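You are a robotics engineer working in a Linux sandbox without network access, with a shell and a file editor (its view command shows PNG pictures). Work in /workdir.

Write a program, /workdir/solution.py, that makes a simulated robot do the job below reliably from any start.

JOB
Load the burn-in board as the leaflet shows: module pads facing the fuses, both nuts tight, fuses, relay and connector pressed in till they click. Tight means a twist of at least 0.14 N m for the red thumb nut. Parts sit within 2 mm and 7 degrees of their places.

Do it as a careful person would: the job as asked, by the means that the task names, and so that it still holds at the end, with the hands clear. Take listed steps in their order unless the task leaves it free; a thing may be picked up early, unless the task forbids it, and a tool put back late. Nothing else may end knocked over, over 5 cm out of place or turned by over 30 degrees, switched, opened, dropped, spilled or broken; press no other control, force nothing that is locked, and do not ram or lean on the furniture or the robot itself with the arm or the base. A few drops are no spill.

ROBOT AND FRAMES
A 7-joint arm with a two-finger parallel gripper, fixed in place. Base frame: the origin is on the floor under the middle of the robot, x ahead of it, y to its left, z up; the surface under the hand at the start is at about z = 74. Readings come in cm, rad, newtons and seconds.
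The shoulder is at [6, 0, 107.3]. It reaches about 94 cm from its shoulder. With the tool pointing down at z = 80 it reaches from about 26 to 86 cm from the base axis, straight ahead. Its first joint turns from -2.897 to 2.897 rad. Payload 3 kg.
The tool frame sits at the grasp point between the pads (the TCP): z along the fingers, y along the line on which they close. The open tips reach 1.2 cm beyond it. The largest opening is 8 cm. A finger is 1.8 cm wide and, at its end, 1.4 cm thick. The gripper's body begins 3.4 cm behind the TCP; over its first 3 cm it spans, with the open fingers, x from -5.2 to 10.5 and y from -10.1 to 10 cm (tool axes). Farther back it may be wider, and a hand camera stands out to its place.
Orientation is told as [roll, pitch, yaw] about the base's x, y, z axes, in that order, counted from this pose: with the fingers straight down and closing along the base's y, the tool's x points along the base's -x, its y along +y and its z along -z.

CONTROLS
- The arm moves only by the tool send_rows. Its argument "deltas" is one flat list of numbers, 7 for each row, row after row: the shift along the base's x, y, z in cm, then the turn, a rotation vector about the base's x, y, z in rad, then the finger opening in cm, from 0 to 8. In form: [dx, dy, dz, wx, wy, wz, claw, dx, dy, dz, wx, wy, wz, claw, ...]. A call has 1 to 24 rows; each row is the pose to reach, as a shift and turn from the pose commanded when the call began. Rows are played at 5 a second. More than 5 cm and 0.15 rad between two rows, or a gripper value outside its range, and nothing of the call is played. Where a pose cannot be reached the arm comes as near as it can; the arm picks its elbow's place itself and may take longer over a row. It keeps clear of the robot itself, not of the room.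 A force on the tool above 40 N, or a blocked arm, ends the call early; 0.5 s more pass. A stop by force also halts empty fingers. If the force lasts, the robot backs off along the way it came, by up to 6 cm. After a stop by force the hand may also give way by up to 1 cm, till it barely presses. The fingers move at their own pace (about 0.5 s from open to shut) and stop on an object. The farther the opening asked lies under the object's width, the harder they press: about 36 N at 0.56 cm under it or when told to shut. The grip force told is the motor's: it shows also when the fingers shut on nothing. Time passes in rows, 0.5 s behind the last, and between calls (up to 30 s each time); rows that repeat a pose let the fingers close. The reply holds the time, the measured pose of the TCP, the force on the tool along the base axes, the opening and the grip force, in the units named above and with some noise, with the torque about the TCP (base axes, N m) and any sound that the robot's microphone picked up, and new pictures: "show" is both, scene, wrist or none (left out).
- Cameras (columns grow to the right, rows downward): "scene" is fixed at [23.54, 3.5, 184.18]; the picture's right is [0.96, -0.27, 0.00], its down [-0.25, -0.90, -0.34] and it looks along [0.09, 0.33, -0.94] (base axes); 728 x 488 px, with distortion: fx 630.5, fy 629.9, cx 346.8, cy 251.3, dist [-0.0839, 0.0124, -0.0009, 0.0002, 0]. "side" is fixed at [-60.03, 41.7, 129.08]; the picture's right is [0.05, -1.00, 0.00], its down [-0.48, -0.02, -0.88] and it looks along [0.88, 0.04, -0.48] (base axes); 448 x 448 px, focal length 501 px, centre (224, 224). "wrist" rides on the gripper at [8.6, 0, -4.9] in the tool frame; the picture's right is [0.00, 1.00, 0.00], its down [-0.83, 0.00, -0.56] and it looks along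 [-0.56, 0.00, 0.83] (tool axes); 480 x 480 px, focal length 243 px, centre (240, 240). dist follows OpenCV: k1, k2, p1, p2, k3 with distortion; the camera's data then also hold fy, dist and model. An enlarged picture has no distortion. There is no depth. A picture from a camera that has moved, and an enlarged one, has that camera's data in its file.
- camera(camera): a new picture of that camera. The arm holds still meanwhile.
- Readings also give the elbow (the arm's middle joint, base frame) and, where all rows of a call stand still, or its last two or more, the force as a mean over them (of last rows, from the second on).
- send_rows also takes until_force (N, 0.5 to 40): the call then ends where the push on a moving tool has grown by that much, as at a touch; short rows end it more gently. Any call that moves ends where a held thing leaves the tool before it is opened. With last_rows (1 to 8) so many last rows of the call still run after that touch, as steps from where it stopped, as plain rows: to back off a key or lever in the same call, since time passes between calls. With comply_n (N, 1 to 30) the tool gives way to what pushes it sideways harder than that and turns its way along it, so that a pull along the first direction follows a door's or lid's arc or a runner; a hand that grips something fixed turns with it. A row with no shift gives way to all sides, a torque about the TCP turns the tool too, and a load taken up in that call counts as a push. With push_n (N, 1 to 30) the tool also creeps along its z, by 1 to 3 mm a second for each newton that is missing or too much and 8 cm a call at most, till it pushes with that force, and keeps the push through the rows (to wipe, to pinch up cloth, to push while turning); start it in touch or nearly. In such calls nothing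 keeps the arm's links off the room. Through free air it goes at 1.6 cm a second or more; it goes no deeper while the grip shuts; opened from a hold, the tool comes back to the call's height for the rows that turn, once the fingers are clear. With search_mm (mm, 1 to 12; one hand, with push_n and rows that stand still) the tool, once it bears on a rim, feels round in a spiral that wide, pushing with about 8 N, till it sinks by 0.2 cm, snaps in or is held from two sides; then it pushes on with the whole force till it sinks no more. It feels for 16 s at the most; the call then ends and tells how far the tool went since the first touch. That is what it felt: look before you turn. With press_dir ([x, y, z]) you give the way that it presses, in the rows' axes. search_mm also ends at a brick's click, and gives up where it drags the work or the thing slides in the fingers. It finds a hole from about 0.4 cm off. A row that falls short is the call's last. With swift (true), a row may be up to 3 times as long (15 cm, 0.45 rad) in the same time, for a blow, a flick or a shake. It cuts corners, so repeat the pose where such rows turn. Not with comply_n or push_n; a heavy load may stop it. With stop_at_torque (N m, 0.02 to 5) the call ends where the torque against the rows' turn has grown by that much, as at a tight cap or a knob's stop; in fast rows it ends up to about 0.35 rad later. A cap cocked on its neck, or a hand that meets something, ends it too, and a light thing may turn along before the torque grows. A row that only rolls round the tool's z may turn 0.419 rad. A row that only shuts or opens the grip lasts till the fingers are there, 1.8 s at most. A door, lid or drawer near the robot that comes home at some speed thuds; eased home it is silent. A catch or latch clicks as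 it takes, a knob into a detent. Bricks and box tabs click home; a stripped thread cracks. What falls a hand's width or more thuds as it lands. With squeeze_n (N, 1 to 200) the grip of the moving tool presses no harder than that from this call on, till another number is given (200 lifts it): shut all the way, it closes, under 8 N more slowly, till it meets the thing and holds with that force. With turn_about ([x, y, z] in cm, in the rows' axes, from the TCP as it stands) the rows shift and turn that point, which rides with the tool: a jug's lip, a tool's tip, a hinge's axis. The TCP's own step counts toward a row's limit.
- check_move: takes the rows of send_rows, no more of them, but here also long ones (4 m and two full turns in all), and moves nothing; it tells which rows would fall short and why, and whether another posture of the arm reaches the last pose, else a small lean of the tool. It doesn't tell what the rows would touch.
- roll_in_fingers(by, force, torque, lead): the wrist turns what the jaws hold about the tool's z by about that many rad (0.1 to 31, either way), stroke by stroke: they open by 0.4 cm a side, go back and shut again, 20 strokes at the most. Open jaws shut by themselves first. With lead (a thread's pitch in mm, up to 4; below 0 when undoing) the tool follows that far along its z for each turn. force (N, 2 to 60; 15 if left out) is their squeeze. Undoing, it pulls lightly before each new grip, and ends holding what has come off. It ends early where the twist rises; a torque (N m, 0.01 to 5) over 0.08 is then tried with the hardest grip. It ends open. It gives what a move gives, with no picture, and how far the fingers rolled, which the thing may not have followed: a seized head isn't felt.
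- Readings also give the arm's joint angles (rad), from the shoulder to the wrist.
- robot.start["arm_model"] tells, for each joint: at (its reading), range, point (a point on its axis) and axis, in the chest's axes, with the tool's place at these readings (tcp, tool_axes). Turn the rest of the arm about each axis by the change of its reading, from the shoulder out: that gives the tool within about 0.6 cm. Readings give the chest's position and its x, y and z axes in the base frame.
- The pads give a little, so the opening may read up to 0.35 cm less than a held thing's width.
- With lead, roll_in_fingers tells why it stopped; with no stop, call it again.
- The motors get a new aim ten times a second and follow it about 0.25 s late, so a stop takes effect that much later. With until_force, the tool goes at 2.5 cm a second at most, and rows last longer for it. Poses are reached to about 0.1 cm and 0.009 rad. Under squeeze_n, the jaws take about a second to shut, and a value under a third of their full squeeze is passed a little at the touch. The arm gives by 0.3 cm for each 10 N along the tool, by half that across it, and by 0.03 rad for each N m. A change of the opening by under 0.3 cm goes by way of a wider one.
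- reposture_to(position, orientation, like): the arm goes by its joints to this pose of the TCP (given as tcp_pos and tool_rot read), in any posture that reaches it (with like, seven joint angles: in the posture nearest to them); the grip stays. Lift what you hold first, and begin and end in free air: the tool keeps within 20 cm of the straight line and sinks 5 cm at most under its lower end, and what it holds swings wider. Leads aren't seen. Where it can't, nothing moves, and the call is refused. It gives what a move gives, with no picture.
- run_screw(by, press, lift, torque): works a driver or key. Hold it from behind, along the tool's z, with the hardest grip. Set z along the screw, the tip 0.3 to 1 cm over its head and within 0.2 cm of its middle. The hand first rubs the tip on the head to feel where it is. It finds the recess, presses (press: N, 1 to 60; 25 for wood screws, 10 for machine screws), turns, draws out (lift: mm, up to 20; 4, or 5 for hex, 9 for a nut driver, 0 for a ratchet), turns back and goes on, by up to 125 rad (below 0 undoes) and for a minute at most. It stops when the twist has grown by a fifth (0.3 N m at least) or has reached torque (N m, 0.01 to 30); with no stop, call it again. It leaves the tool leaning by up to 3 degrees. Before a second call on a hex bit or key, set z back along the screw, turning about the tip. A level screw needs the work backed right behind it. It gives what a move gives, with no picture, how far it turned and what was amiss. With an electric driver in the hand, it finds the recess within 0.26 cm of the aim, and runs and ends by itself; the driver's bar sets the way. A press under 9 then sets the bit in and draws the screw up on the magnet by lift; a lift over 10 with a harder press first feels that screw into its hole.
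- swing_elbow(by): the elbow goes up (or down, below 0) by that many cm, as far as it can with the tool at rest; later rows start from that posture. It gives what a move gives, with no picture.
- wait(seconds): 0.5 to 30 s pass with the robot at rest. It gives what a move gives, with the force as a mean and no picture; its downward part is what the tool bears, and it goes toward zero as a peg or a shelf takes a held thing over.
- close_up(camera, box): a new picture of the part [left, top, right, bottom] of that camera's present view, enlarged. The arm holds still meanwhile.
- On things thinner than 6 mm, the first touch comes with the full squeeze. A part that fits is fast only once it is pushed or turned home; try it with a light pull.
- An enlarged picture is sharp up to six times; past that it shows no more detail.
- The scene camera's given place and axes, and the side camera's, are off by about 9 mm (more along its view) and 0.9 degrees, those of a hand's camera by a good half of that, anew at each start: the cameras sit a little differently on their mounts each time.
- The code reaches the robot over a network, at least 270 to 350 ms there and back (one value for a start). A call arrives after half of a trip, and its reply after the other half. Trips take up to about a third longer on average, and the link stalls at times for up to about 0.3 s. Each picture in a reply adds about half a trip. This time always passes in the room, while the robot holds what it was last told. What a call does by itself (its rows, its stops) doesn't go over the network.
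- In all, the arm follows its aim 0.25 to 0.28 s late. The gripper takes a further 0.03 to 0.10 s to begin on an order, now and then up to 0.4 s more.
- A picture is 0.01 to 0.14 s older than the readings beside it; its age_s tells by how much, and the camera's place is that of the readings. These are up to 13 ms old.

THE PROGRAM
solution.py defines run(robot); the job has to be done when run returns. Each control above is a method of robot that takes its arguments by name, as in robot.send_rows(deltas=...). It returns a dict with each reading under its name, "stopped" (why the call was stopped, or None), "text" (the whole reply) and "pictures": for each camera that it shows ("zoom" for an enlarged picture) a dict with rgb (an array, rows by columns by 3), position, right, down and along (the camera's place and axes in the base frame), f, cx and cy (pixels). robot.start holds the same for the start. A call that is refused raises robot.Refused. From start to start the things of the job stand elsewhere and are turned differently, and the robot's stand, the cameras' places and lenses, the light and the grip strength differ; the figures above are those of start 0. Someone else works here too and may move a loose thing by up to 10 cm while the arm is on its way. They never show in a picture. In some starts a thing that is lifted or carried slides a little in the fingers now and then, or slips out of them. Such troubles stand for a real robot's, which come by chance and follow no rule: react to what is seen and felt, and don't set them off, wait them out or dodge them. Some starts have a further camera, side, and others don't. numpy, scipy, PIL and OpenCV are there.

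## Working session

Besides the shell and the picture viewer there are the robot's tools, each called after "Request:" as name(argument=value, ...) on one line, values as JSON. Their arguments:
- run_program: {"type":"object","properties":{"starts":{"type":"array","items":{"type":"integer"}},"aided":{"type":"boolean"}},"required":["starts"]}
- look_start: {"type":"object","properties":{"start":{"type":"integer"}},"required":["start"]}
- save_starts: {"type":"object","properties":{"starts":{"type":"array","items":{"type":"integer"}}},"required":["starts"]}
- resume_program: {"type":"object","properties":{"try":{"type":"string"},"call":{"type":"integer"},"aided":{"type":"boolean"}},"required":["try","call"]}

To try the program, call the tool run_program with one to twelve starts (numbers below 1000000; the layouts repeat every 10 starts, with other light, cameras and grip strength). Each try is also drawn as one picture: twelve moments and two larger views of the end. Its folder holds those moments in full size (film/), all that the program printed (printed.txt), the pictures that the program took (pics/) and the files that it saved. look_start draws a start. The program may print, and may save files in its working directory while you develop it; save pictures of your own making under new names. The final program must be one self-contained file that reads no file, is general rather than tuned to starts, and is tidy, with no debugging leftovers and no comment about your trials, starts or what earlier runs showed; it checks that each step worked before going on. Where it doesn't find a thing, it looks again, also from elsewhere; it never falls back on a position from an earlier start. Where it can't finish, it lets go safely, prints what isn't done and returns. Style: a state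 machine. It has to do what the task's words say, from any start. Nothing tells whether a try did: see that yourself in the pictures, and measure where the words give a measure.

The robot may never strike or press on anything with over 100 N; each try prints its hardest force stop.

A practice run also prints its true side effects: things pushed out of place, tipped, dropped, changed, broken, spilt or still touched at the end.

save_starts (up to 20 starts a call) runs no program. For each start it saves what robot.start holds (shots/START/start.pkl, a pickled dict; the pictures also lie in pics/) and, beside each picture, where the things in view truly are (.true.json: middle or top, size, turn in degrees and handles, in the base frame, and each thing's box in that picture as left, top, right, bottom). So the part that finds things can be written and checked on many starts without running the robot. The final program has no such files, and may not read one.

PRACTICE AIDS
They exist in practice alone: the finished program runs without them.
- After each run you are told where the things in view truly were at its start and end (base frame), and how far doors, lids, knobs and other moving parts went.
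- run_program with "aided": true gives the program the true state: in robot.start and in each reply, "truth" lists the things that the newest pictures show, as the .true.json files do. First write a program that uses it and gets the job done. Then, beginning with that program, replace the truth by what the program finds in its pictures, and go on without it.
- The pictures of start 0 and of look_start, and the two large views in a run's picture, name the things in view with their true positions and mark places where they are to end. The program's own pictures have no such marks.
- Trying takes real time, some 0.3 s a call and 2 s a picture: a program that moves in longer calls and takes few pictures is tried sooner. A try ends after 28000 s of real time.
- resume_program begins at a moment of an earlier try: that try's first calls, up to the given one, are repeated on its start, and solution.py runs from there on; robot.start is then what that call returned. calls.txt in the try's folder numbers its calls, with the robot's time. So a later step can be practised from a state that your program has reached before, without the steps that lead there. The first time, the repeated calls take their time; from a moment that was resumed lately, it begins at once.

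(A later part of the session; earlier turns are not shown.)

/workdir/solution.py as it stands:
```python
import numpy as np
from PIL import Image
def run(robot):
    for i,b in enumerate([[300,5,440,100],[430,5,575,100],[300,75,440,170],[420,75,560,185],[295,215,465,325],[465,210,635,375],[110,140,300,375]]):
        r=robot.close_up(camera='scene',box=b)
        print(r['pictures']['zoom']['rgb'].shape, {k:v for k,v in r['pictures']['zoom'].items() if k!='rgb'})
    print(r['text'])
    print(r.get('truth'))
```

Request:
run_program(starts=[2], aided=true)

```text
start 2: the program ran to its end; ended at 4 s after 7 calls; force stops 0; side effects: none; picture: runs/002_start2/film.png
truly, at the start (base frame, cm): camera module middle [-1.3, 67.1, 75.3], turned -78.0 degrees; lens hood middle [4.9, 45.0, 74.9], turned 165.0 degrees; camera module middle [20.2, 82.0, 75.3], turned -113.0 degrees; lens hood middle [20.5, 36.4, 74.9], turned 5.0 degrees; camera module middle [18.1, 55.7, 75.8], turned -21.0 degrees; lens hood middle [0.1, 50.4, 74.9], turned 50.0 degrees; camera module middle [-8.1, 62.8, 75.3], turned 44.0 degrees; lens hood middle [17.6, 38.8, 74.9], turned -157.0 degrees; camera module middle [14.1, 51.8, 75.8], turned -121.0 degrees; lens hood middle [3.4, 71.6, 74.9], turned 89.0 degrees; camera module middle [23.9, 75.1, 75.3], turned 152.0 degrees; lens hood middle [8.9, 41.4, 74.9], turned -117.0 degrees; hold-down plate middle [56.6, 27.2, 76.5], turned -45.0 degrees; red thumb nut middle [31.3, 21.2, 74.7], turned 110.0 degrees; red thumb nut middle [49.3, 7.4, 75.2], turned 87.0 degrees; purple blade fuse middle [41.3, 15.6, 74.8], turned -21.0 degrees
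truly, at the end (base frame, cm): camera module middle [-1.3, 67.1, 75.3], turned -78.0 degrees; lens hood middle [4.9, 45.0, 74.9], turned 165.0 degrees; camera module middle [20.2, 82.0, 75.3], turned -113.0 degrees; lens hood middle [20.5, 36.4, 74.9], turned 5.0 degrees; camera module middle [18.1, 55.7, 75.8], turned -21.0 degrees; lens hood middle [0.1, 50.4, 74.9], turned 50.0 degrees; camera module middle [-8.1, 62.8, 75.3], turned 44.0 degrees; lens hood middle [17.6, 38.8, 74.9], turned -157.0 degrees; camera module middle [14.1, 51.8, 75.8], turned -121.0 degrees; lens hood middle [3.4, 71.6, 74.9], turned 89.0 degrees; camera module middle [23.9, 75.1, 75.3], turned 152.0 degrees; lens hood middle [8.9, 41.4, 74.9], turned -117.0 degrees; hold-down plate middle [56.6, 27.2, 76.5], turned -45.0 degrees; red thumb nut middle [31.3, 21.2, 74.7], turned 110.0 degrees; red thumb nut middle [49.3, 7.4, 75.2], turned 87.0 degrees; purple blade fuse middle [41.3, 15.6, 74.8], turned -21.0 degrees
-0.9293]), 'f': 1814.9, 'cx': -230.4, 'cy': 120.7, 'age_s': 0.028}
(485, 728, 3) {'position': array([  3.26,  18.74, 178.08]), 'right': array([ 0.7574, -0.653 ,  0.    ]), 'down': array([-0.6068, -0.7038, -0.3694]), 'along': array([ 0.2412,  0.2798, -0.9293]), 'f': 1281.3, 'cx': 655.9, 'cy': 229.5, 'age_s': 0.035}
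2.03 times; it has an f, cx and cy of its own
[{'name': 'camera module', 'centre': [-1.3, 67.1, 75.3], 'size': [3.4, 2.2, 2.6], 'yaw': -78.0, 'tilt': 0, 'foot_top_z': [74.0, 76.6]}, {'name': 'lens hood', 'centre': [4.9, 45.0, 74.9], 'size': [1.5, 1.4, 1.8], 'yaw': 165.0, 'tilt': 0, 'foot_top_z': [74.0, 75.8]}, {'name': 'camera module', 'centre': [20.2, 82.0, 75.3], 'size': [3.4, 2.2, 2.6], 'yaw': -113.0, 'tilt': 0, 'foot_top_z': [74.0, 76.6]}, {'name': 'lens hood', 'centre': [20.5, 36.4, 74.9], 'size': [1.5, 1.4, 1.8], 'yaw': 5.0, 'tilt': 0, 'foot_top_z': [74.0, 75.8]}, {'name': 'camera module', 'centre': [18.1, 55.7, 75.8], 'size': [3.4, 2.2, 2.6], 'yaw': -21.0, 'tilt': 0, 'foot_top_z': [74.5, 77.1]}, {'name': 'lens hood', 'centre': [0.1, 50.4, 74.9], 'size': [1.5, 1.4, 1.8], 'yaw': 50.0, 'tilt': 0, 'foot_top_z': [74.0, 75.8]}, {'name': 'camera module', 'centre': [-8.1, 62.8, 75.3], 'size': [3.4, 2.2, 2.6], 'yaw': 44.0, 'tilt': 0, 'foot_top_z': [74.0, 76.6]}, {'name': 'lens hood', 'centre': [17.6, 38.8, 74.9], 'size': [1.5, 1.4, 1.8], 'yaw': -157.0, 'tilt': 0, 'foot_top_z': [74.0, 75.8]}, {'name': 'camera module', 'centre': [14.1, 51.8, 75.8], 'size': [3.4, 2.2, 2.6], 'yaw': -121.0, 'tilt': 0, 'foot_top_z': [74.5, 77.1]}, {'name': 'lens hood', 'centre': [3.4, 71.6, 74.9], 'size': [1.5, 1.4, 1.8], 'yaw': 89.0, 'tilt': 0, 'foot_top_z': [74.0, 75.8]}, {'name': 'camera module', 'centre': [23.9, 75.1, 75.3], 'size': [3.4, 2.2, 2.6], 'yaw': 152.0, 'tilt': 0, 'foot_top_z': [74.0, 76.6]}, {'name': 'lens hood', 'centre': [8.9, 41.4, 74.9], 'size': [1.5, 1.4, 1.8], 'yaw': -117.0, 'tilt': 0, 'foot_top_z': [74.0, 75.8]}, {'name': 'hold-down plate', 'centre': [56.6, 27.2, 76.5], 'size': [24.0, 7.8, 2.2], 'yaw': -45.0, 'tilt': 0, 'foot_top_z': [75.4, 77.6]}, {'name': 'red thumb nut',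 'centre': [31.3, 21.2, 74.7], 'size': [2.2, 2.2, 1.4], 'yaw': 110.0, 'tilt': 0, 'foot_top_z': [74.0, 75.4]}, {'name': 'red thumb nut', 'centre': [49.3, 7.4, 75.2], 'size': [2.2, 2.2, 1.4], 'yaw': 87.0, 'tilt': 0, 'foot_top_z': [74.5, 75.9]}, {'name': 'purple blade fuse', 'centre': [41.3, 15.6, 74.8], 'size': [1.9, 0.5, 1.9], 'yaw': -21.0, 'tilt': 90, 'foot_top_z': [74.5, 75.0]}]
```

```bash
cd /workdir; ls -R runs; cat runs/002_start2/calls.txt; python3 -c "
from PIL import Image
import glob
fs=sorted(glob.glob('runs/002_start2/pics/*zoom*.png'))
print(fs)
W=Image.new('RGB',(728*2,500*2))
for i,f in enumerate(fs[:4]):
    W.paste(Image.open(f),((i%2)*728,(i//2)*500))
W.save('pics/a.png')
"
```

```text
runs:
002_start2

runs/002_start2:
calls.txt
film
film.png
pics
printed.txt
solution.py

runs/002_start2/film:
00_0s.png
01_0s.png
02_0s.png
03_0s.png
04_0s.png
05_0s.png
06_4s.png
07_4s.png
08_4s.png
09_4s.png
10_4s.png
11_4s.png

runs/002_start2/pics:
000_scene.json
000_scene.png
000_side.json
000_side.png
000_wrist.json
000_wrist.png
001_zoom.json
001_zoom.png
002_zoom.json
002_zoom.png
003_zoom.json
003_zoom.png
004_zoom.json
004_zoom.png
005_zoom.json
005_zoom.png
006_zoom.json
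006_zoom.png
007_zoom.json
007_zoom.png
1 0.2 s close_up
2 0.9 s close_up
3 1.4 s close_up
4 2.0 s close_up
5 2.6 s close_up
6 3.1 s close_up
7 3.7 s close_up
['runs/002_start2/pics/001_zoom.png', 'runs/002_start2/pics/002_zoom.png', 'runs/002_start2/pics/003_zoom.png', 'runs/002_start2/pics/004_zoom.png', 'runs/002_start2/pics/005_zoom.png', 'runs/002_start2/pics/006_zoom.png', 'runs/002_start2/pics/007_zoom.png']
```

View /workdir/pics/a.png

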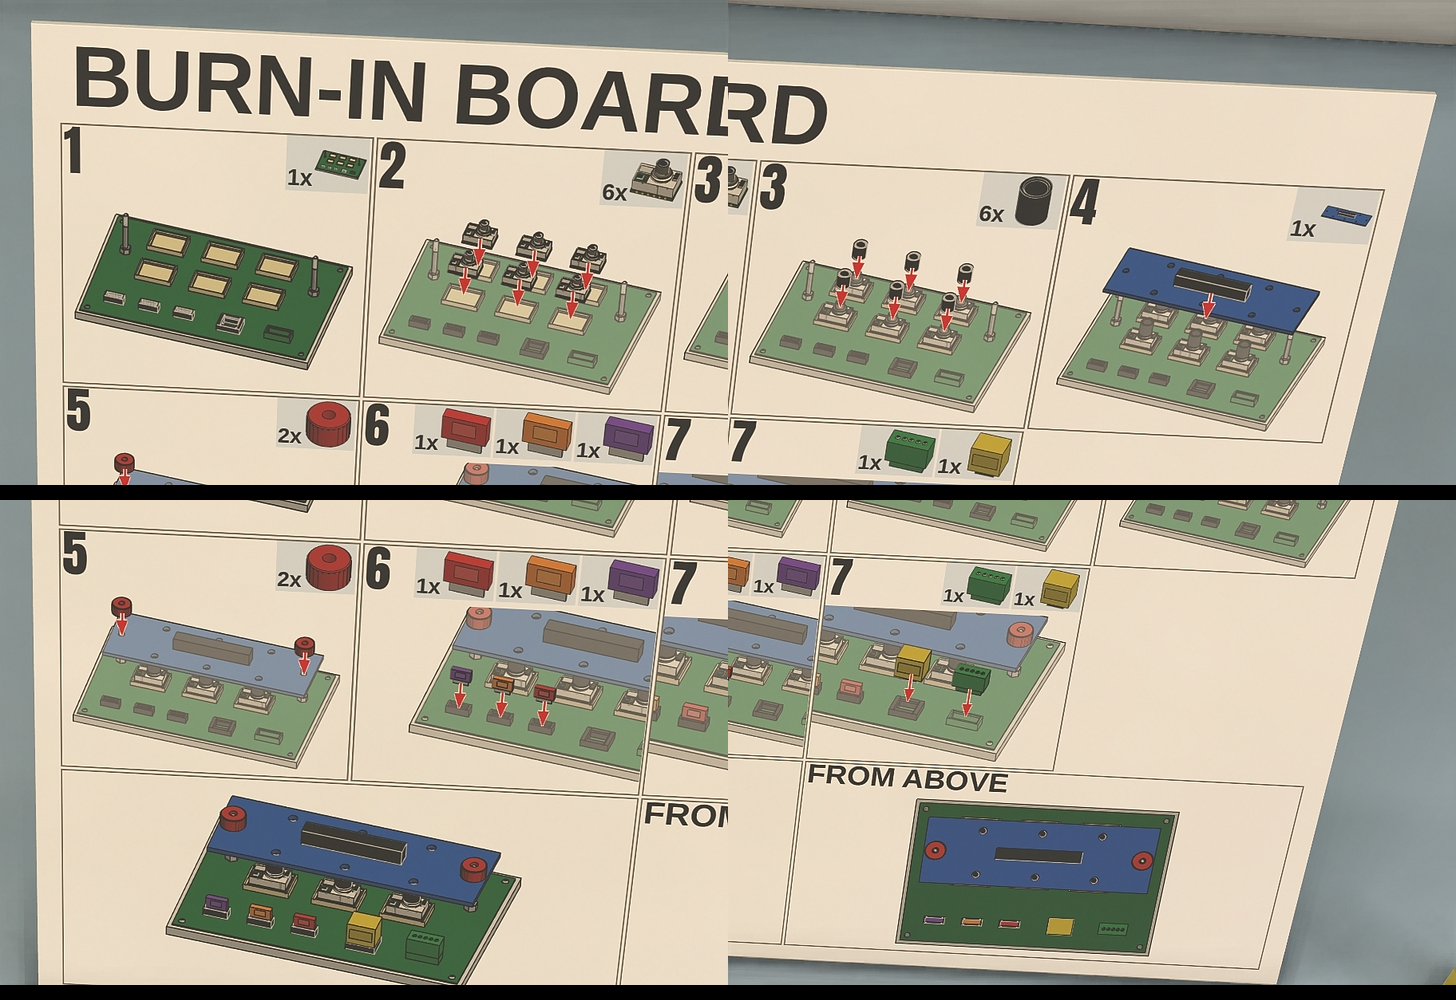

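View /workdir/runs/002_start2/film.png

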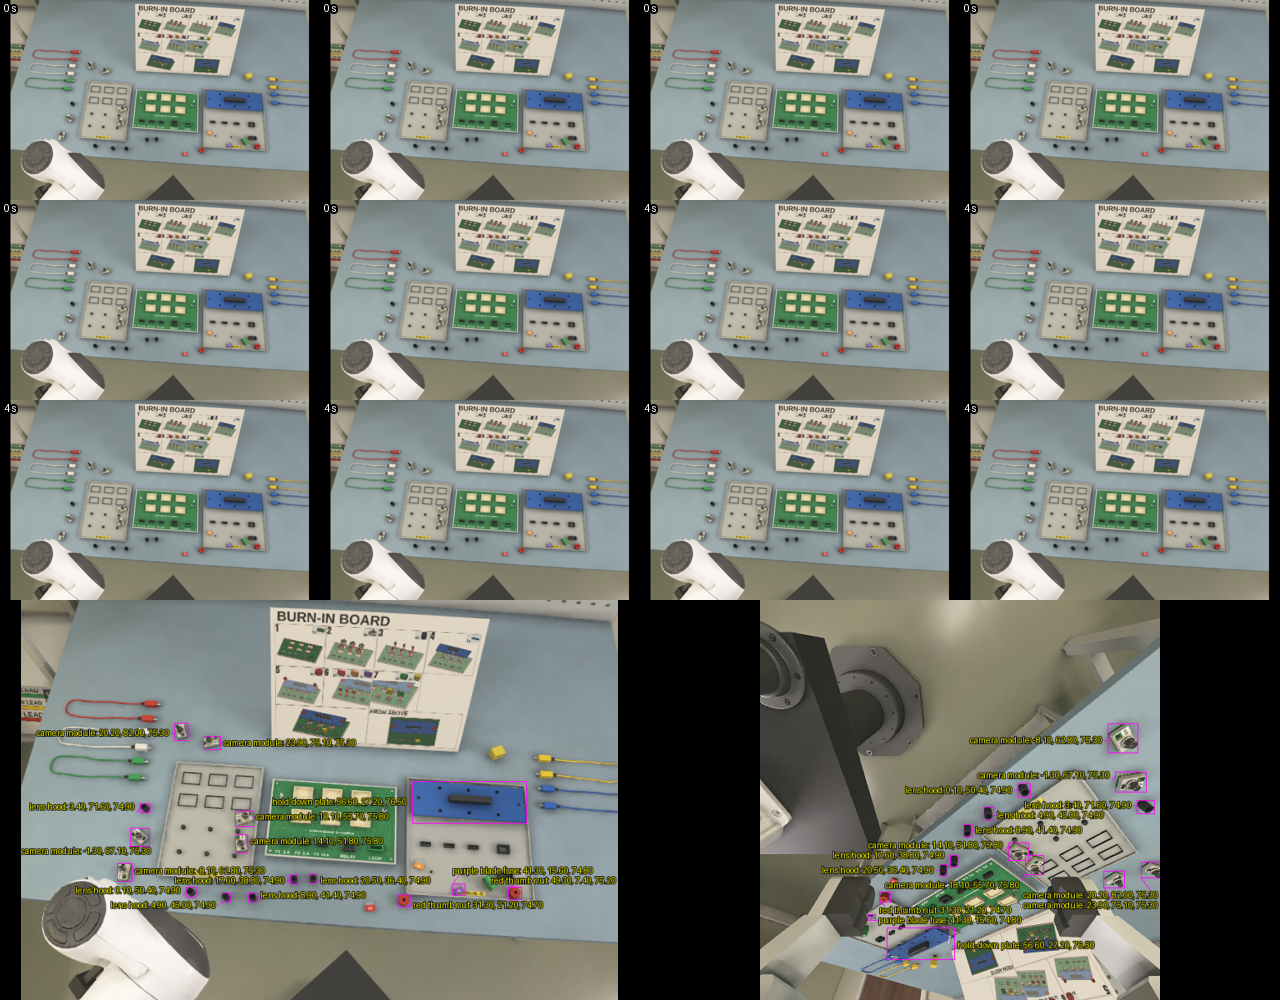

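```bash
cd /workdir; python3 -c "
from PIL import Image
import glob
fs=sorted(glob.glob('runs/002_start2/pics/*zoom*.png'))
W=Image.new('RGB',(728*2,500*2))
for i,f in enumerate(fs[4:]):
    W.paste(Image.open(f),((i%2)*728,(i//2)*500))
W.paste(Image.open('shots/11/pics/000_wrist.png'),(728,500))
W.save('pics/a.png')
"
```

```text
(no output)
```

View /workdir/pics/a.png

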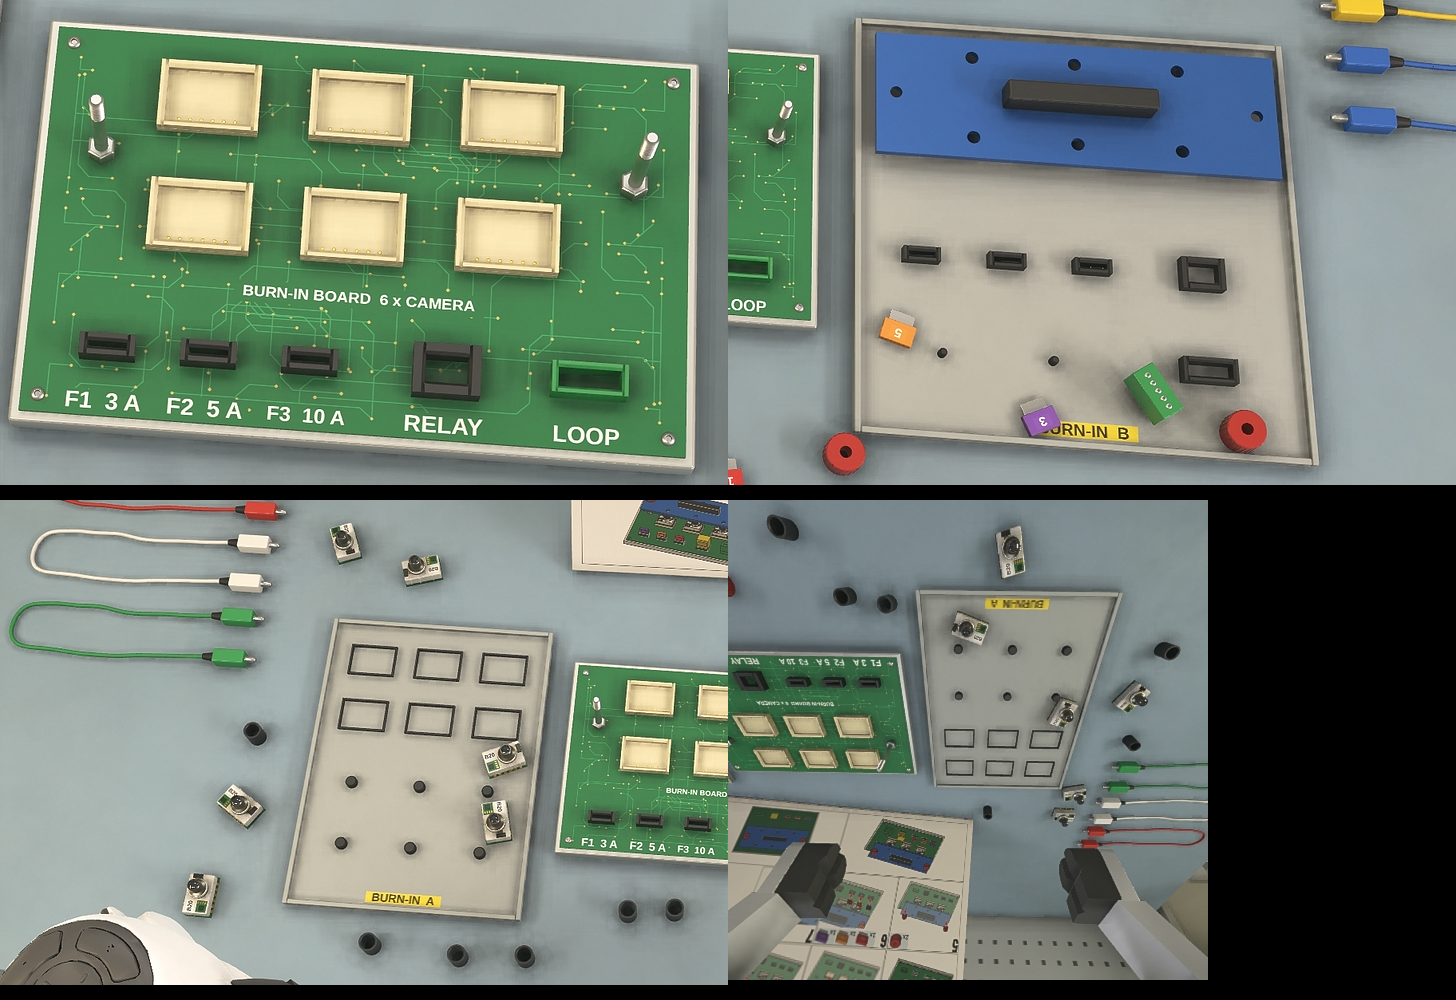

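```bash
mkdir -p /workdir/dev; cd /workdir
cat > dev/base.py <<'E'
import numpy as np, pickle, time
from scipy.spatial.transform import Rotation as Rot
R0=np.diag([-1.,1,-1])
def rz(a): return Rot.from_rotvec([0,0,a]).as_matrix()
def ry(a): return Rot.from_rotvec([0,a,0]).as_matrix()
def toolR(yaw,pitch=0): return rz(yaw)@ry(pitch)@R0
class Arm:
    def __init__(s,robot):
        s.robot=robot; s.r=robot.start; s.claw=min(8.0,s.r['width']); s.log=[]
        s.cp,s.cR=s.p.copy(),s.R.copy()
    @property
    def p(s): return np.array(s.r['tcp_pos'])
    @property
    def R(s): return Rot.from_euler('xyz',s.r['tool_rot']).as_matrix()@R0
    def go(s,p,R=None,claw=None,step=4.0,astep=0.14,hold=1,**k):
        R=s.cR if R is None else R
        p=np.array(p,float)
        if claw is not None: s.claw=claw
        while True:
            d=p-s.cp; w=Rot.from_matrix(R@s.cR.T).as_rotvec()
            n=max(1,int(np.ceil(max(np.linalg.norm(d)/step,np.linalg.norm(w)/astep))))
            m=min(n,24-hold)
            rows=[[*(d*i/n),*(w*i/n),s.claw] for i in range(1,m+1)]
            if m==n: rows+=[rows[-1]]*hold
            t=time.time()
            s.r=s.robot.send_rows(deltas=[float(x) for r in rows for x in r],**k)
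            s.cp=s.cp+d*m/n; s.cR=Rot.from_rotvec(w*m/n).as_matrix()@s.cR
            print('go',np.round(s.cp,2),'err',np.round(s.p-s.cp,2),np.round(Rot.from_matrix(s.R@s.cR.T).as_rotvec(),3),'F',s.r['ft_force'],'w',s.r['width'],s.r['stopped'],'t',s.r['clock'],round(time.time()-t,1))
            if s.r['stopped']:
                print(s.r['text']); s.cp,s.cR=s.p.copy(),s.R.copy(); return s.r
            if m==n: return s.r
    def pic(s,box=None,tag='',cam='wrist'):
        t=time.time()
        r=s.robot.camera(camera=cam) if box is None else s.robot.close_up(camera=cam,box=[float(b) for b in box])
        c=dict(list(r['pictures'].values())[0]); c['p']=s.p; c['R']=s.R; c['tag']=tag; c['truth']=r.get('truth'); c['cam']=cam
        c['q']=s.r['joint angles']; c['width']=s.r['width']
        s.log.append(c); print('pic',len(s.log)-1,tag,c['rgb'].shape,round(time.time()-t,1)); return c
    def nominal(s):
        R=s.R; a=np.array([-0.563,0,0.8265]); r=np.array([0,1.,0]); d=np.cross(a,r)
        return dict(position=s.p+R@[8.6,0,-4.95],right=R@r,down=R@d,along=R@a,f=242.6,cx=240,cy=240)
    def zoom(s,P,half,tag=''):
        c=s.nominal(); v=np.array(P)-c['position']; z=v@c['along']
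        u=240+242.6*(v@c['right'])/z; w=240+242.6*(v@c['down'])/z; h=min(240,max(40,half*242.6/z))
        u=np.clip(u,h,480-h); w=np.clip(w,h,480-h)
        return s.pic([u-h,w-h,u+h,w+h],tag)
    def save(s): pickle.dump(s.log,open('log.pkl','wb'))
E
cat > dev/t1.py <<'E'
def run(robot):
    a=Arm(robot)
    B=np.array([35.5,39.0,75.0]); y0=np.radians(45)
    for yaw,h,back in [(0,16,0),(0,10,0),(1.0,14,0),(2.0,14,0),(-1.0,14,0),(-2.0,14,0),(0,14,8)]:
        R=toolR(y0+yaw); fw=-R[:,0]
        a.go(B+[0,0,h]+fw*back*0.7-[2,2,0],R,hold=2)
        print(a.r['joint angles'])
        a.pic(tag='board'); 
        a.zoom(B,9,'board')
    print(a.r['text'])
    a.save()
E
cat dev/base.py dev/t1.py > solution.py
python3 -c "
import pickle,numpy as np
for s in range(8):
    st=pickle.load(open(f'shots/{s}/start.pkl','rb')); c=st['pictures']['wrist']
    print(c['position']-st['tcp_pos'],c['right'],c['along'],st['tool_rot'])
import cv2
st=pickle.load(open(f'shots/2/start.pkl','rb')); c=st['pictures']['scene']
d=np.array(c['along'])+(378-c['cx'])/c['f']*np.array(c['right'])+(270-c['cy'])/c['f']*np.array(c['down'])
print(c['position']+d*(75-c['position'][2])/d[2])
"
```

```text
[-8.59  0.02  4.98] [ 2.0e-04  1.0e+00 -1.1e-03] [ 0.563  -0.001  -0.8265] [0.0, 0.0, 0.0]
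[-8.57 -0.02  4.97] [-1.4e-03  1.0e+00 -7.0e-04] [ 5.634e-01  2.000e-04 -8.261e-01] [0.0, 0.0, 0.001]
[-8.63  0.04  4.97] [-2.e-04  1.e+00 -7.e-04] [ 5.619e-01 -5.000e-04 -8.272e-01] [0.0, 0.0, 0.0]
[-8.61  0.01  4.95] [0.0011 1.     0.002 ] [ 0.5615  0.001  -0.8275] [0.0, 0.0, 0.0]
[-8.62 -0.04  4.94] [1.e-04 1.e+00 7.e-04] [ 5.629e-01  5.000e-04 -8.266e-01] [0.0, 0.0, 0.0]
[-8.62 -0.02  4.95] [-1.6e-03  1.0e+00  5.0e-04] [ 0.5615  0.0013 -0.8275] [0.0, 0.0, 0.0]
[-8.62 -0.04  4.96] [-9.e-04  1.e+00 -4.e-04] [ 5.621e-01  1.000e-04 -8.271e-01] [0.0, 0.0, 0.0]
[-8.63 -0.03  4.97] [7.e-04 1.e+00 6.e-04] [ 0.563   0.     -0.8265] [0.0, 0.0, 0.0]
[31.83854852 43.58347373 75.        ]
```

Request:
run_program(starts=[2])

```text
start 2: the program ran to its end; ended at 33 s after 21 calls; force stops 0; side effects: none; picture: runs/003_start2/film.png
truly, at the start (base frame, cm): camera module middle [-1.3, 67.1, 75.3], turned -78.0 degrees; lens hood middle [4.9, 45.0, 74.9], turned 165.0 degrees; camera module middle [20.2, 82.0, 75.3], turned -113.0 degrees; lens hood middle [20.5, 36.4, 74.9], turned 5.0 degrees; camera module middle [18.1, 55.7, 75.8], turned -21.0 degrees; lens hood middle [0.1, 50.4, 74.9], turned 50.0 degrees; camera module middle [-8.1, 62.8, 75.3], turned 44.0 degrees; lens hood middle [17.6, 38.8, 74.9], turned -157.0 degrees; camera module middle [14.1, 51.8, 75.8], turned -121.0 degrees; lens hood middle [3.4, 71.6, 74.9], turned 89.0 degrees; camera module middle [23.9, 75.1, 75.3], turned 152.0 degrees; lens hood middle [8.9, 41.4, 74.9], turned -117.0 degrees; hold-down plate middle [56.6, 27.2, 76.5], turned -45.0 degrees; red thumb nut middle [31.3, 21.2, 74.7], turned 110.0 degrees; red thumb nut middle [49.3, 7.4, 75.2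], turned 87.0 degrees; purple blade fuse middle [41.3, 15.6, 74.8], turned -21.0 degrees
truly, at the end (base frame, cm): camera module middle [-1.3, 67.1, 75.3], turned -78.0 degrees; lens hood middle [4.9, 45.0, 74.9], turned 165.0 degrees; camera module middle [20.2, 82.0, 75.3], turned -113.0 degrees; lens hood middle [20.5, 36.4, 74.9], turned 5.0 degrees; camera module middle [18.1, 55.7, 75.8], turned -21.0 degrees; lens hood middle [0.1, 50.4, 74.9], turned 50.0 degrees; camera module middle [-8.1, 62.8, 75.3], turned 44.0 degrees; lens hood middle [17.6, 38.8, 74.9], turned -157.0 degrees; camera module middle [14.1, 51.8, 75.8], turned -121.0 degrees; lens hood middle [3.4, 71.6, 74.9], turned 89.0 degrees; camera module middle [23.9, 75.1, 75.3], turned 152.0 degrees; lens hood middle [8.9, 41.4, 74.9], turned -117.0 degrees; hold-down plate middle [56.6, 27.2, 76.5], turned -45.0 degrees; red thumb nut middle [31.3, 21.2, 74.7], turned 110.0 degrees; red thumb nut middle [49.3, 7.4, 75.2], turned 87.0 degrees; purple blade fuse middle [41.3, 15.6, 74.8], turned -21.0 degrees
go [33.5 37.  91. ] err [ 0.02 -0.04 -0.08] [-0.003 -0.003 -0.002] F [-0.3, 0.4, -0.3] w 8.03 None t 3.4 2.1
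[1.059, 0.021, -0.127, 2.524, -0.002, 0.599, 0.148]
pic 0 board (480, 480, 3) 1.6
pic 1 board (480, 480, 3) 1.3
go [33.5 37.  85. ] err [-0.06  0.03 -0.05] [-0.003 -0.003 -0.002] F [0.6, -0.2, -0.7] w 8.03 None t 6.2 1.2
[1.136, 0.178, -0.192, 2.531, 0.073, 0.438, 0.099]
pic 2 board (480, 480, 3) 1.6
pic 3 board (480, 480, 3) 1.0
go [33.5 37.  89. ] err [ 0.02 -0.01 -0.06] [-0.004  0.001  0.001] F [-0.1, 0.7, -0.3] w 8.03 None t 10.2 1.7
[1.021, 0.07, -0.089, 2.525, 0.009, 0.55, -0.86]
pic 4 board (480, 480, 3) 1.3
pic 5 board (480, 480, 3) 1.3
go [33.5 37.  89. ] err [-0.02  0.03  0.  ] [-0.002  0.004 -0.003] F [1.1, -0.3, -0.4] w 8.03 None t 14.2 1.6
[0.948, 0.068, -0.016, 2.525, 0.005, 0.552, -1.854]
pic 6 board (480, 480, 3) 2.0
pic 7 board (480, 480, 3) 1.0
go [33.5 37.  89. ] err [0.02 0.01 0.05] [-0.003 -0.003  0.004] F [-0.5, 0.1, 0.2] w 8.03 None t 21.0 3.4
[1.016, 0.066, -0.082, 2.529, 0.005, 0.546, 1.141]
pic 8 board (480, 480, 3) 1.7
pic 9 board (480, 480, 3) 1.3
go [33.5 37.  89. ] err [-0.03 -0.03 -0.03] [-0.002 -0.001 -0.001] F [-0.4, 0.3, 1.0] w 8.03 None t 25.7 1.9
[1.6, 0.086, -0.656, 2.531, 0.098, 0.546, 2.079]
pic 10 board (480, 480, 3) 1.7
pic 11 board (480, 480, 3) 1.1
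go [37.46 40.96 89.  ] err [ 0.03  0.03 -0.03] [-0.002  0.004 -0.   ] F [0.1, -1.2, 0.0] w 8.03 None t 31.2 2.5
[1.333, 0.22, -0.41, 2.335, 0.155, 0.614, 0.019]
pic 12 board (480, 480, 3) 1.3
pic 13 board (480, 480, 3) 1.3
clock: 31.2
tcp_pos: [37.49, 40.99, 88.97]
tool_rot: [0.001, 0.004, 0.785]
ft_force: [0.1, -1.2, 0.0]
mean force: [0.31, -0.18, -0.43]
ft_torque: [-0.01, -0.01, 0.01]
width: 8.03
finger_force: 0.1
joint angles: [1.333, 0.22, -0.41, 2.335, 0.155, 0.614, 0.019]
elbow: [12.66, 13.2, 136.68]
joints allow a turn about the tool's z of: [2.618, -3.84]
chest position: [-0.0, -0.0, 107.31]
chest axes: [[1.0, 0.0, 0.0], [0.0, 1.0, 0.0], [0.0, 0.0, 1.0]]
```

```bash
cd /workdir; ls runs/003_start2; cat > dev/mont.py <<'E'
import sys,pickle,numpy as np
from PIL import Image, ImageDraw
def mont(ims,out='/workdir/pics/a.png',cols=3,size=480,labels=None):
    rows=(len(ims)+cols-1)//cols
    W=Image.new('RGB',(size*cols,size*rows))
    for i,a in enumerate(ims):
        im=Image.fromarray(a) if isinstance(a,np.ndarray) else a
        k=size/max(im.size); im=im.resize((round(im.size[0]*k),round(im.size[1]*k)),Image.LANCZOS)
        if labels: ImageDraw.Draw(im).text((3,3),str(labels[i]),fill=(255,255,0))
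        W.paste(im,((i%cols)*size,(i//cols)*size))
    W.save(out)
if __name__=='__main__':
    L=pickle.load(open(sys.argv[1]+'/log.pkl','rb')); idx=eval(sys.argv[2]); idx=list(idx)
    mont([L[i]['rgb'] for i in idx],cols=int(sys.argv[3]) if len(sys.argv)>3 else 3,size=int(sys.argv[4]) if len(sys.argv)>4 else 480,labels=[f"{i} {L[i].get('tag','')}" for i in idx])
E
python3 dev/mont.py runs/003_start2 "[0,1,3,6,9,13]"; python3 -c "
import pickle,numpy as np
from scipy.spatial.transform import Rotation as Rot
L=pickle.load(open('runs/003_start2/log.pkl','rb'))
for c in L:
    Rc=np.array([c['right'],c['down'],c['along']]).T
    print(np.round(c['R'].T@(c['position']-c['p']),2),np.round(Rot.from_matrix(c['R'].T@Rc).as_rotvec(),4),c['f'],c['cx'],c['cy'],c['position'],c['age_s'])
"
```

```text
calls.txt
film
film.png
log.pkl
pics
printed.txt
solution.py
[ 8.62  0.05 -4.97] [-0.4666 -0.4665  1.5192] 242.6 240.0 240.0 [27.36 30.93 95.89] 0.055
[ 8.61  0.06 -4.97] [-0.4666 -0.4664  1.5195] 631.8 237.0 301.1 [27.36 30.94 95.89] 0.026
[ 8.62  0.02 -4.94] [-0.4669 -0.4666  1.5197] 242.6 240.0 240.0 [27.3  30.98 89.89] 0.041
[ 8.62  0.02 -4.94] [-0.4669 -0.4665  1.5197] 500.2 240.4 211.3 [27.3  30.98 89.89] 0.046
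[ 8.56 -0.01 -4.98] [-0.4668 -0.4673  1.5205] 242.6 240.0 240.0 [35.36 28.65 93.95] 0.053
[ 8.56 -0.01 -4.98] [-0.4668 -0.4673  1.5207] 569.1 303.8 298.7 [35.36 28.65 93.95] 0.034
[ 8.56 -0.02 -4.99] [-0.4688 -0.4662  1.5203] 242.6 240.0 240.0 [41.52 34.04 93.96] 0.052
[ 8.56 -0.02 -4.99] [-0.4688 -0.4663  1.5202] 527.8 309.2 362.1 [41.52 34.04 93.96] 0.04
[ 8.62  0.02 -4.97] [-0.467  -0.4676  1.5195] 242.6 240.0 240.0 [25.08 38.85 93.99] 0.054
[ 8.62  0.02 -4.97] [-0.467  -0.4675  1.5194] 569.9 176.3 303.1 [25.08 38.85 93.99] 0.029
[ 8.66 -0.02 -4.95] [-0.468  -0.4683  1.5195] 242.6 240.0 240.0 [30.44 45.09 93.9 ] 0.051
[ 8.66 -0.02 -4.96] [-0.4679 -0.4682  1.5195] 527.6 170.5 361.5 [30.44 45.09 93.91] 0.039
[ 8.61  0.04 -4.94] [-0.4678 -0.4668  1.5199] 242.6 240.0 240.0 [31.39 34.94 93.94] 0.046
[ 8.62  0.04 -4.94] [-0.4679 -0.4669  1.52  ] 504.9 240.4 395.5 [31.38 34.94 93.94] 0.024
```

View /workdir/pics/a.png

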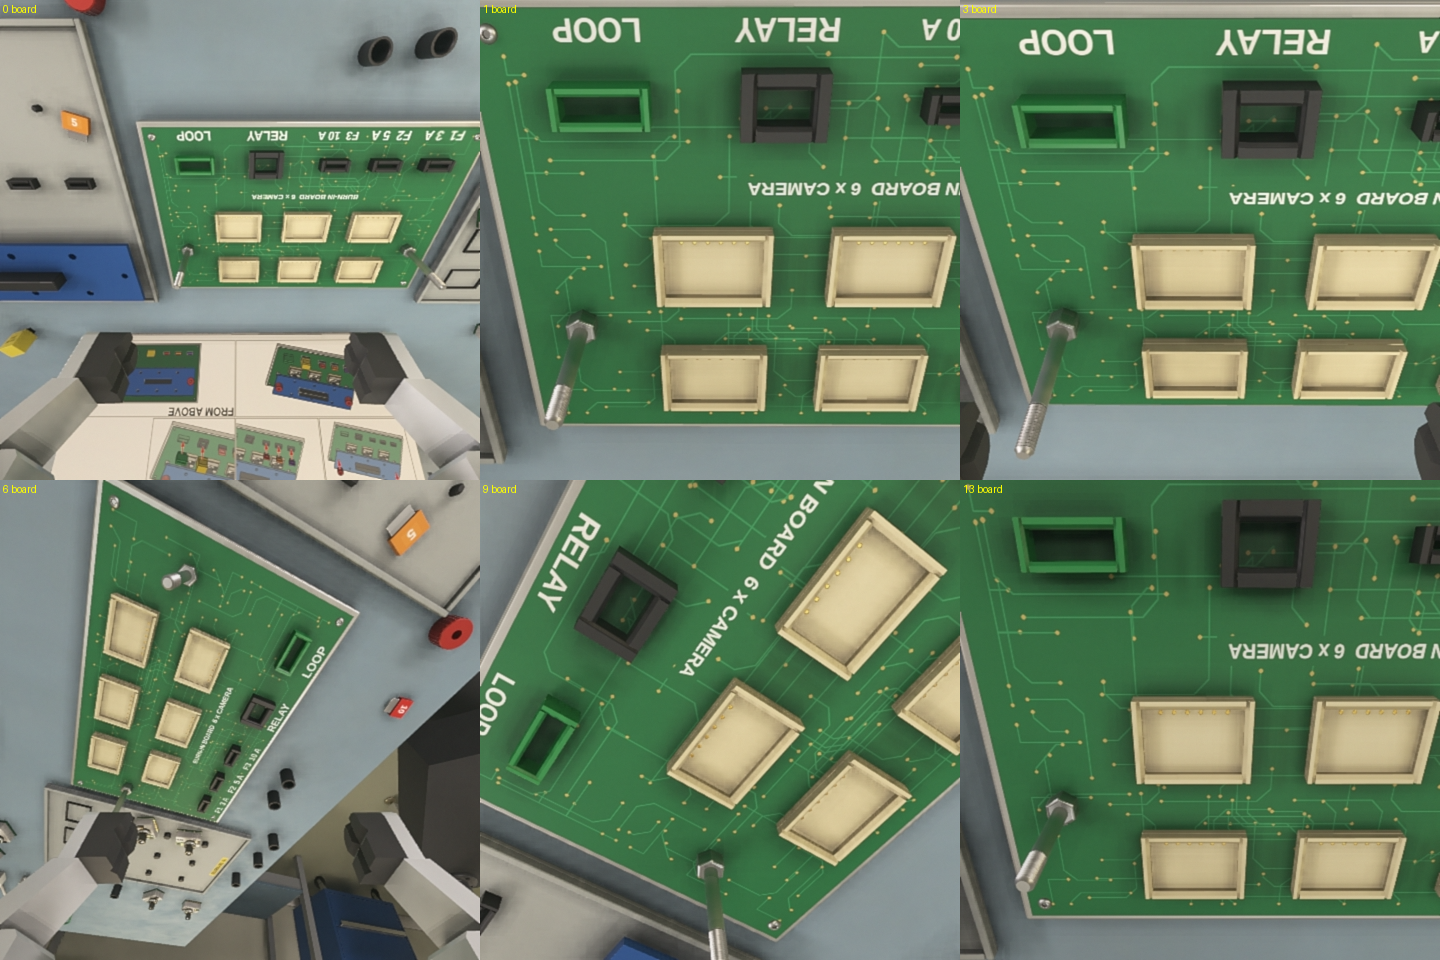

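```bash
cd /workdir; cat > dev/cal0.py <<'E'
import pickle,numpy as np,cv2,sys
from scipy.spatial.transform import Rotation as Rot
from scipy.optimize import least_squares
from scipy.spatial import cKDTree
L=pickle.load(open(sys.argv[1]+'/log.pkl','rb'))
L=[c for c in L if c['tag']=='board']
def camR(c):
    R=np.array([c['right'],c['down'],c['along']]).T; u,s,v=np.linalg.svd(R); return u@v
def pose(c,x,mode='cam'):
    R=camR(c); p=np.array(c['position'])
    if mode!='cam':
        R2=c['R']@Rot.from_rotvec([-0.4675,-0.4671,1.5197]).as_matrix(); p2=c['p']+c['R']@[8.6,0,-4.96]
        if mode=='tcp': R,p=R2,p2
        elif mode=='avg': p=(p+p2)/2; R=Rot.from_matrix([R,R2]).mean().as_matrix()
    return p+R@x[:3],R@Rot.from_rotvec(x[3:6]).as_matrix()
def back(c,x,uv,z,mode='cam'):
    p,R=pose(c,x,mode); f=c['f']*(1+(x[7] if len(x)>7 else 0))
    d=np.c_[(uv[:,0]-c['cx'])/f,(uv[:,1]-c['cy'])/f,np.ones(len(uv))]@R.T
    return p+d*((z-p[2])/d[:,2])[:,None]
def ortho(c,x,z,ctr,half,res,mode='cam',yaw=0):
    g=np.arange(-half,half,res); X,Y=np.meshgrid(g,-g)
    cs,sn=np.cos(yaw),np.sin(yaw)
    P=np.stack([ctr[0]+cs*X-sn*Y,ctr[1]+sn*X+cs*Y,np.full_like(X,z)],-1); p,R=pose(c,x,mode); v=(P-p)@R
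    u=c['cx']+c['f']*v[...,0]/v[...,2]-OFF; w=c['cy']+c['f']*v[...,1]/v[...,2]-OFF
    return cv2.remap(c['rgb'],u.astype('f4'),w.astype('f4'),cv2.INTER_CUBIC)
OFF=0.5
def dots(c):
    im=c['rgb'].astype('f4'); r=cv2.GaussianBlur(im[...,0],(0,0),1.0); d=r-cv2.medianBlur(c['rgb'][...,0].copy(),11)
    med=cv2.medianBlur(c['rgb'],11).astype('f4'); green=(med[...,1]>1.4*med[...,0])&(med[...,1]>1.2*med[...,2])
    green=cv2.erode(green.astype('u1'),np.ones((7,7)))>0
    pk=(d==cv2.dilate(d,np.ones((7,7))))&(d>22)&green&(im[...,0]>im[...,2]*1.1)
    out=[]
    for v,u in zip(*np.nonzero(pk)):
        if min(u,v)<6 or max(u,v)>473: continue
        w=np.clip(d[v-4:v+5,u-4:u+5]-0.4*d[v,u],0,None); g=np.arange(-4,5)
        if w[0].sum()+w[-1].sum()+w[:,0].sum()+w[:,-1].sum()>0: continue
        out.append([u+(w.sum(0)@g)/w.sum()+OFF,v+(w.sum(1)@g)/w.sum()+OFF])
    return np.array(out).reshape(-1,2)
if __name__=='__main__':
  Z=[c for c in L if c['f']>300]
  D=[dots(c) for c in Z]; print([len(d) for d in D])
  x=np.zeros(7); x[6]=75
  pairs=[]
  for i in range(len(Z)):
    for j in range(i):
        a=back(Z[i],x,D[i],x[6])[:,:2]; b=back(Z[j],x,D[j],x[6])[:,:2]
        dd=(a[:,None]-b[None]).reshape(-1,2); dd=dd[np.linalg.norm(dd,axis=1)<2.5]
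        n=np.array([len(k) for k in cKDTree(dd).query_ball_point(dd,0.08)]); s=dd[n.argmax()]
        ds,k=cKDTree(b).query(a-s); m=ds<0.1
        print(i,j,np.round(s,2),n.max(),end=' | ')
        if n.max()>=10: pairs.append((i,j,np.nonzero(m)[0],k[m]))
  for mode in ['cam','tcp','avg']:
   for nx in (7,8):
    def res(x): return np.concatenate([(back(Z[i],x,D[i][a],x[6],mode)-back(Z[j],x,D[j][b],x[6],mode))[:,:2].ravel() for i,j,a,b in pairs])
    r=least_squares(res,np.r_[x,0][:nx],loss='soft_l1',f_scale=0.03)
    print('\n',mode,np.round(r.x,4),'rms',np.sqrt(np.mean(r.fun**2)),np.median(abs(r.fun)))
    xx=r.x
    print(' '.join(f"{i}{j}:{np.round(np.median((back(Z[i],xx,D[i][a],xx[6],mode)-back(Z[j],xx,D[j][b],xx[6],mode))[:,:2],0)*10,2)}" for i,j,a,b in pairs if j==0))
E
python3 dev/cal0.py runs/003_start2
```

```text
[88, 85, 100, 95, 84, 89, 87]
1 0 [0.3 0.1] 20 | 2 0 [-0.23  0.05] 74 | 2 1 [-0.43 -0.05] 29 | 3 0 [-0.43 -0.2 ] 72 | 3 1 [-0.62 -0.29] 30 | 3 2 [-0.19 -0.25] 85 | 4 0 [ 0.22 -0.18] 76 | 4 1 [-0.01 -0.31] 30 | 4 2 [ 0.43 -0.31] 72 | 4 3 [ 0.63 -0.04] 68 | 5 0 [ 0.09 -0.45] 75 | 5 1 [-0.16 -0.57] 30 | 5 2 [ 0.3  -0.55] 74 | 5 3 [ 0.5  -0.27] 73 | 5 4 [-0.15 -0.25] 78 | 6 0 [-0.22 -0.23] 82 | 6 1 [-0.43 -0.34] 25 | 6 2 [ 0.01 -0.28] 75 | 6 3 [ 0.25 -0.05] 74 | 6 4 [-0.41 -0.01] 75 | 6 5 [-0.28  0.27] 75 | 
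 cam [-2.24000e-02  4.04100e-01 -4.56000e-02  3.30000e-03 -2.10000e-03
 -2.00000e-04  7.63791e+01] rms 0.015783863055072136 0.010222359446501628
10:[-0.03  0.04] 20:[0.34 0.16] 30:[ 0.01 -0.04] 40:[0.19 0.08] 50:[0.07 0.1 ] 60:[0.09 0.05]

 cam [-2.23000e-02  3.61500e-01 -2.89000e-02  3.20000e-03 -2.10000e-03
 -3.00000e-04  7.63087e+01  2.40000e-03] rms 0.015665122132688097 0.01014552370229893
10:[-0.03  0.01] 20:[0.31 0.16] 30:[-0.01 -0.06] 40:[0.17 0.06] 50:[0.05 0.09] 60:[0.08 0.03]

 tcp [-2.4000e-02  1.2098e+00 -1.2915e+00  2.3000e-03 -3.0000e-03  3.7000e-03
  7.7843e+01] rms 0.017800464086261944 0.010818681076992576
10:[0.04 0.28] 20:[-0.38 -0.02] 30:[-0.03  0.06] 40:[-0.29  0.06] 50:[-0.21 -0.  ] 60:[-0.13  0.06]

 tcp [-2.40000e-02  1.22220e+00 -1.29090e+00  2.40000e-03 -3.00000e-03
  3.70000e-03  7.78625e+01 -1.00000e-03] rms 0.017770900865804278 0.01084707558028164
10:[0.04 0.29] 20:[-0.38 -0.01] 30:[-0.03  0.06] 40:[-0.28  0.07] 50:[-0.2  0. ] 60:[-0.13  0.06]

 avg [-2.55000e-02  5.37600e-01 -2.65500e-01  2.90000e-03 -2.40000e-03
  1.50000e-03  7.66304e+01] rms 0.007147413628898909 0.004388327209454701
10:[-0.01  0.16] 20:[-0.04  0.06] 30:[-0.04  0.01] 40:[-0.05  0.08] 50:[-0.08  0.06] 60:[-0.02  0.06]

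 avg [-2.54000e-02  5.31100e-01 -2.67500e-01  2.90000e-03 -2.40000e-03
  1.50000e-03  7.66204e+01  6.00000e-04] rms 0.007133787054135828 0.004330127552558238
10:[-0.    0.15] 20:[-0.04  0.06] 30:[-0.04  0.01] 40:[-0.05  0.07] 50:[-0.08  0.06] 60:[-0.02  0.05]
```

```bash
cd /workdir
python3 - <<'E'
import pickle,numpy as np,cv2
st=pickle.load(open(f'shots/2/start.pkl','rb')); c=st['pictures']['scene']
K=np.array([[c['f'],0,c['cx']],[0,c['fy'],c['cy']],[0,0,1]])
for n,uv in dict(relay=(581,185),conn=(571,345),orange=(485,324),red=(426,374),purple=(534,354),nut=(466,366),board=(378,270)).items():
    x,y=cv2.undistortPoints(np.array([[uv]],float),K,c['dist'])[0,0]
    d=np.array(c['along'])+x*np.array(c['right'])+y*np.array(c['down'])
    print(n,np.round(c['position']+d*(75-c['position'][2])/d[2],1))
E
cat > dev/t1.py <<'E'
def look(a,P,yaw,elev,dist):
    # camera at dist from P, seeing it elev degrees off vertical, tool upright
    R=toolR(yaw); fw=-R[:,0]; e=np.radians(elev)
    cam=np.array(P)-fw*dist*np.sin(e)+[0,0,dist*np.cos(e)]
    a.go(cam-R@[8.6,0,-4.96],R,hold=2)
def run(robot):
    a=Arm(robot)
    B=np.array([31.8,43.6,75.0]); y0=np.radians(45)
    for yaw,pitch,roll,d in [(0,0,0,22),(0,0.55,0,22),(0,0.3,0.45,22),(0,0.3,-0.45,22),(1.4,0.3,0,22),(-1.4,0.3,0,22),(1.4,0,0,22),(-1.4,0,0,22),(0,0.55,0,34)]:
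        R=rz(y0+yaw)@Rot.from_rotvec([roll,0,0]).as_matrix()@ry(pitch)@R0
        al=R@[-0.563,0,0.8265]
        a.go(B-al*d-R@[8.6,0,-4.96],R,hold=2)
        a.zoom(B,10 if d<30 else 15,'board')
    a.pic([170,290,310,430],'open')
    for w in (2.0,0.0):
        a.go(a.cp,claw=w,hold=5); a.pic([170,290,310,430],f'w{w}')
    a.go(a.cp,claw=8,hold=3)
    a.go(B+[0,0,18],toolR(y0))
    for name,P,h,yaws in [('module',[-1.3,67.1,75.2],2.6,[12,102,192]),('hood',[4.9,45,74.9],1.8,[45]),('nut',[31.3,21.2,74.7],2,[45]),('fuse',[41.3,15.6,74.8],2,[69,-21]),
                     ('conn',[46.4,12.4,75.3],3,[-30,60]),('relay',[70.5,32.5,75],3,[-30,60])]:
        for i,y in enumerate(yaws):
            if i==0:
                a.go([a.cp[0],a.cp[1],88]); look(a,P,np.radians(y),0,14); a.zoom(P,h,name)
            look(a,P,np.radians(y),42,14); a.zoom(P,h,name)
    a.save()
E
cat dev/base.py dev/t1.py > solution.py
```

```text
relay [71.7 31.4 75. ]
conn [47.5 12.3 75. ]
orange [39.1 24.5 75. ]
red [25.7 24.9 75. ]
purple [41.6 15.4 75. ]
nut [31.6 21.5 75. ]
board [31.8 43.6 75. ]
```

```bash
cd /workdir; sed -i 's/\[46.4,12.4,75.3\]/[47.2,12.3,75.3]/; s/\[70.5,32.5,75\]/[71.4,31.3,75]/' dev/t1.py; cat dev/base.py dev/t1.py > solution.py
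```

```text
(no output)
```

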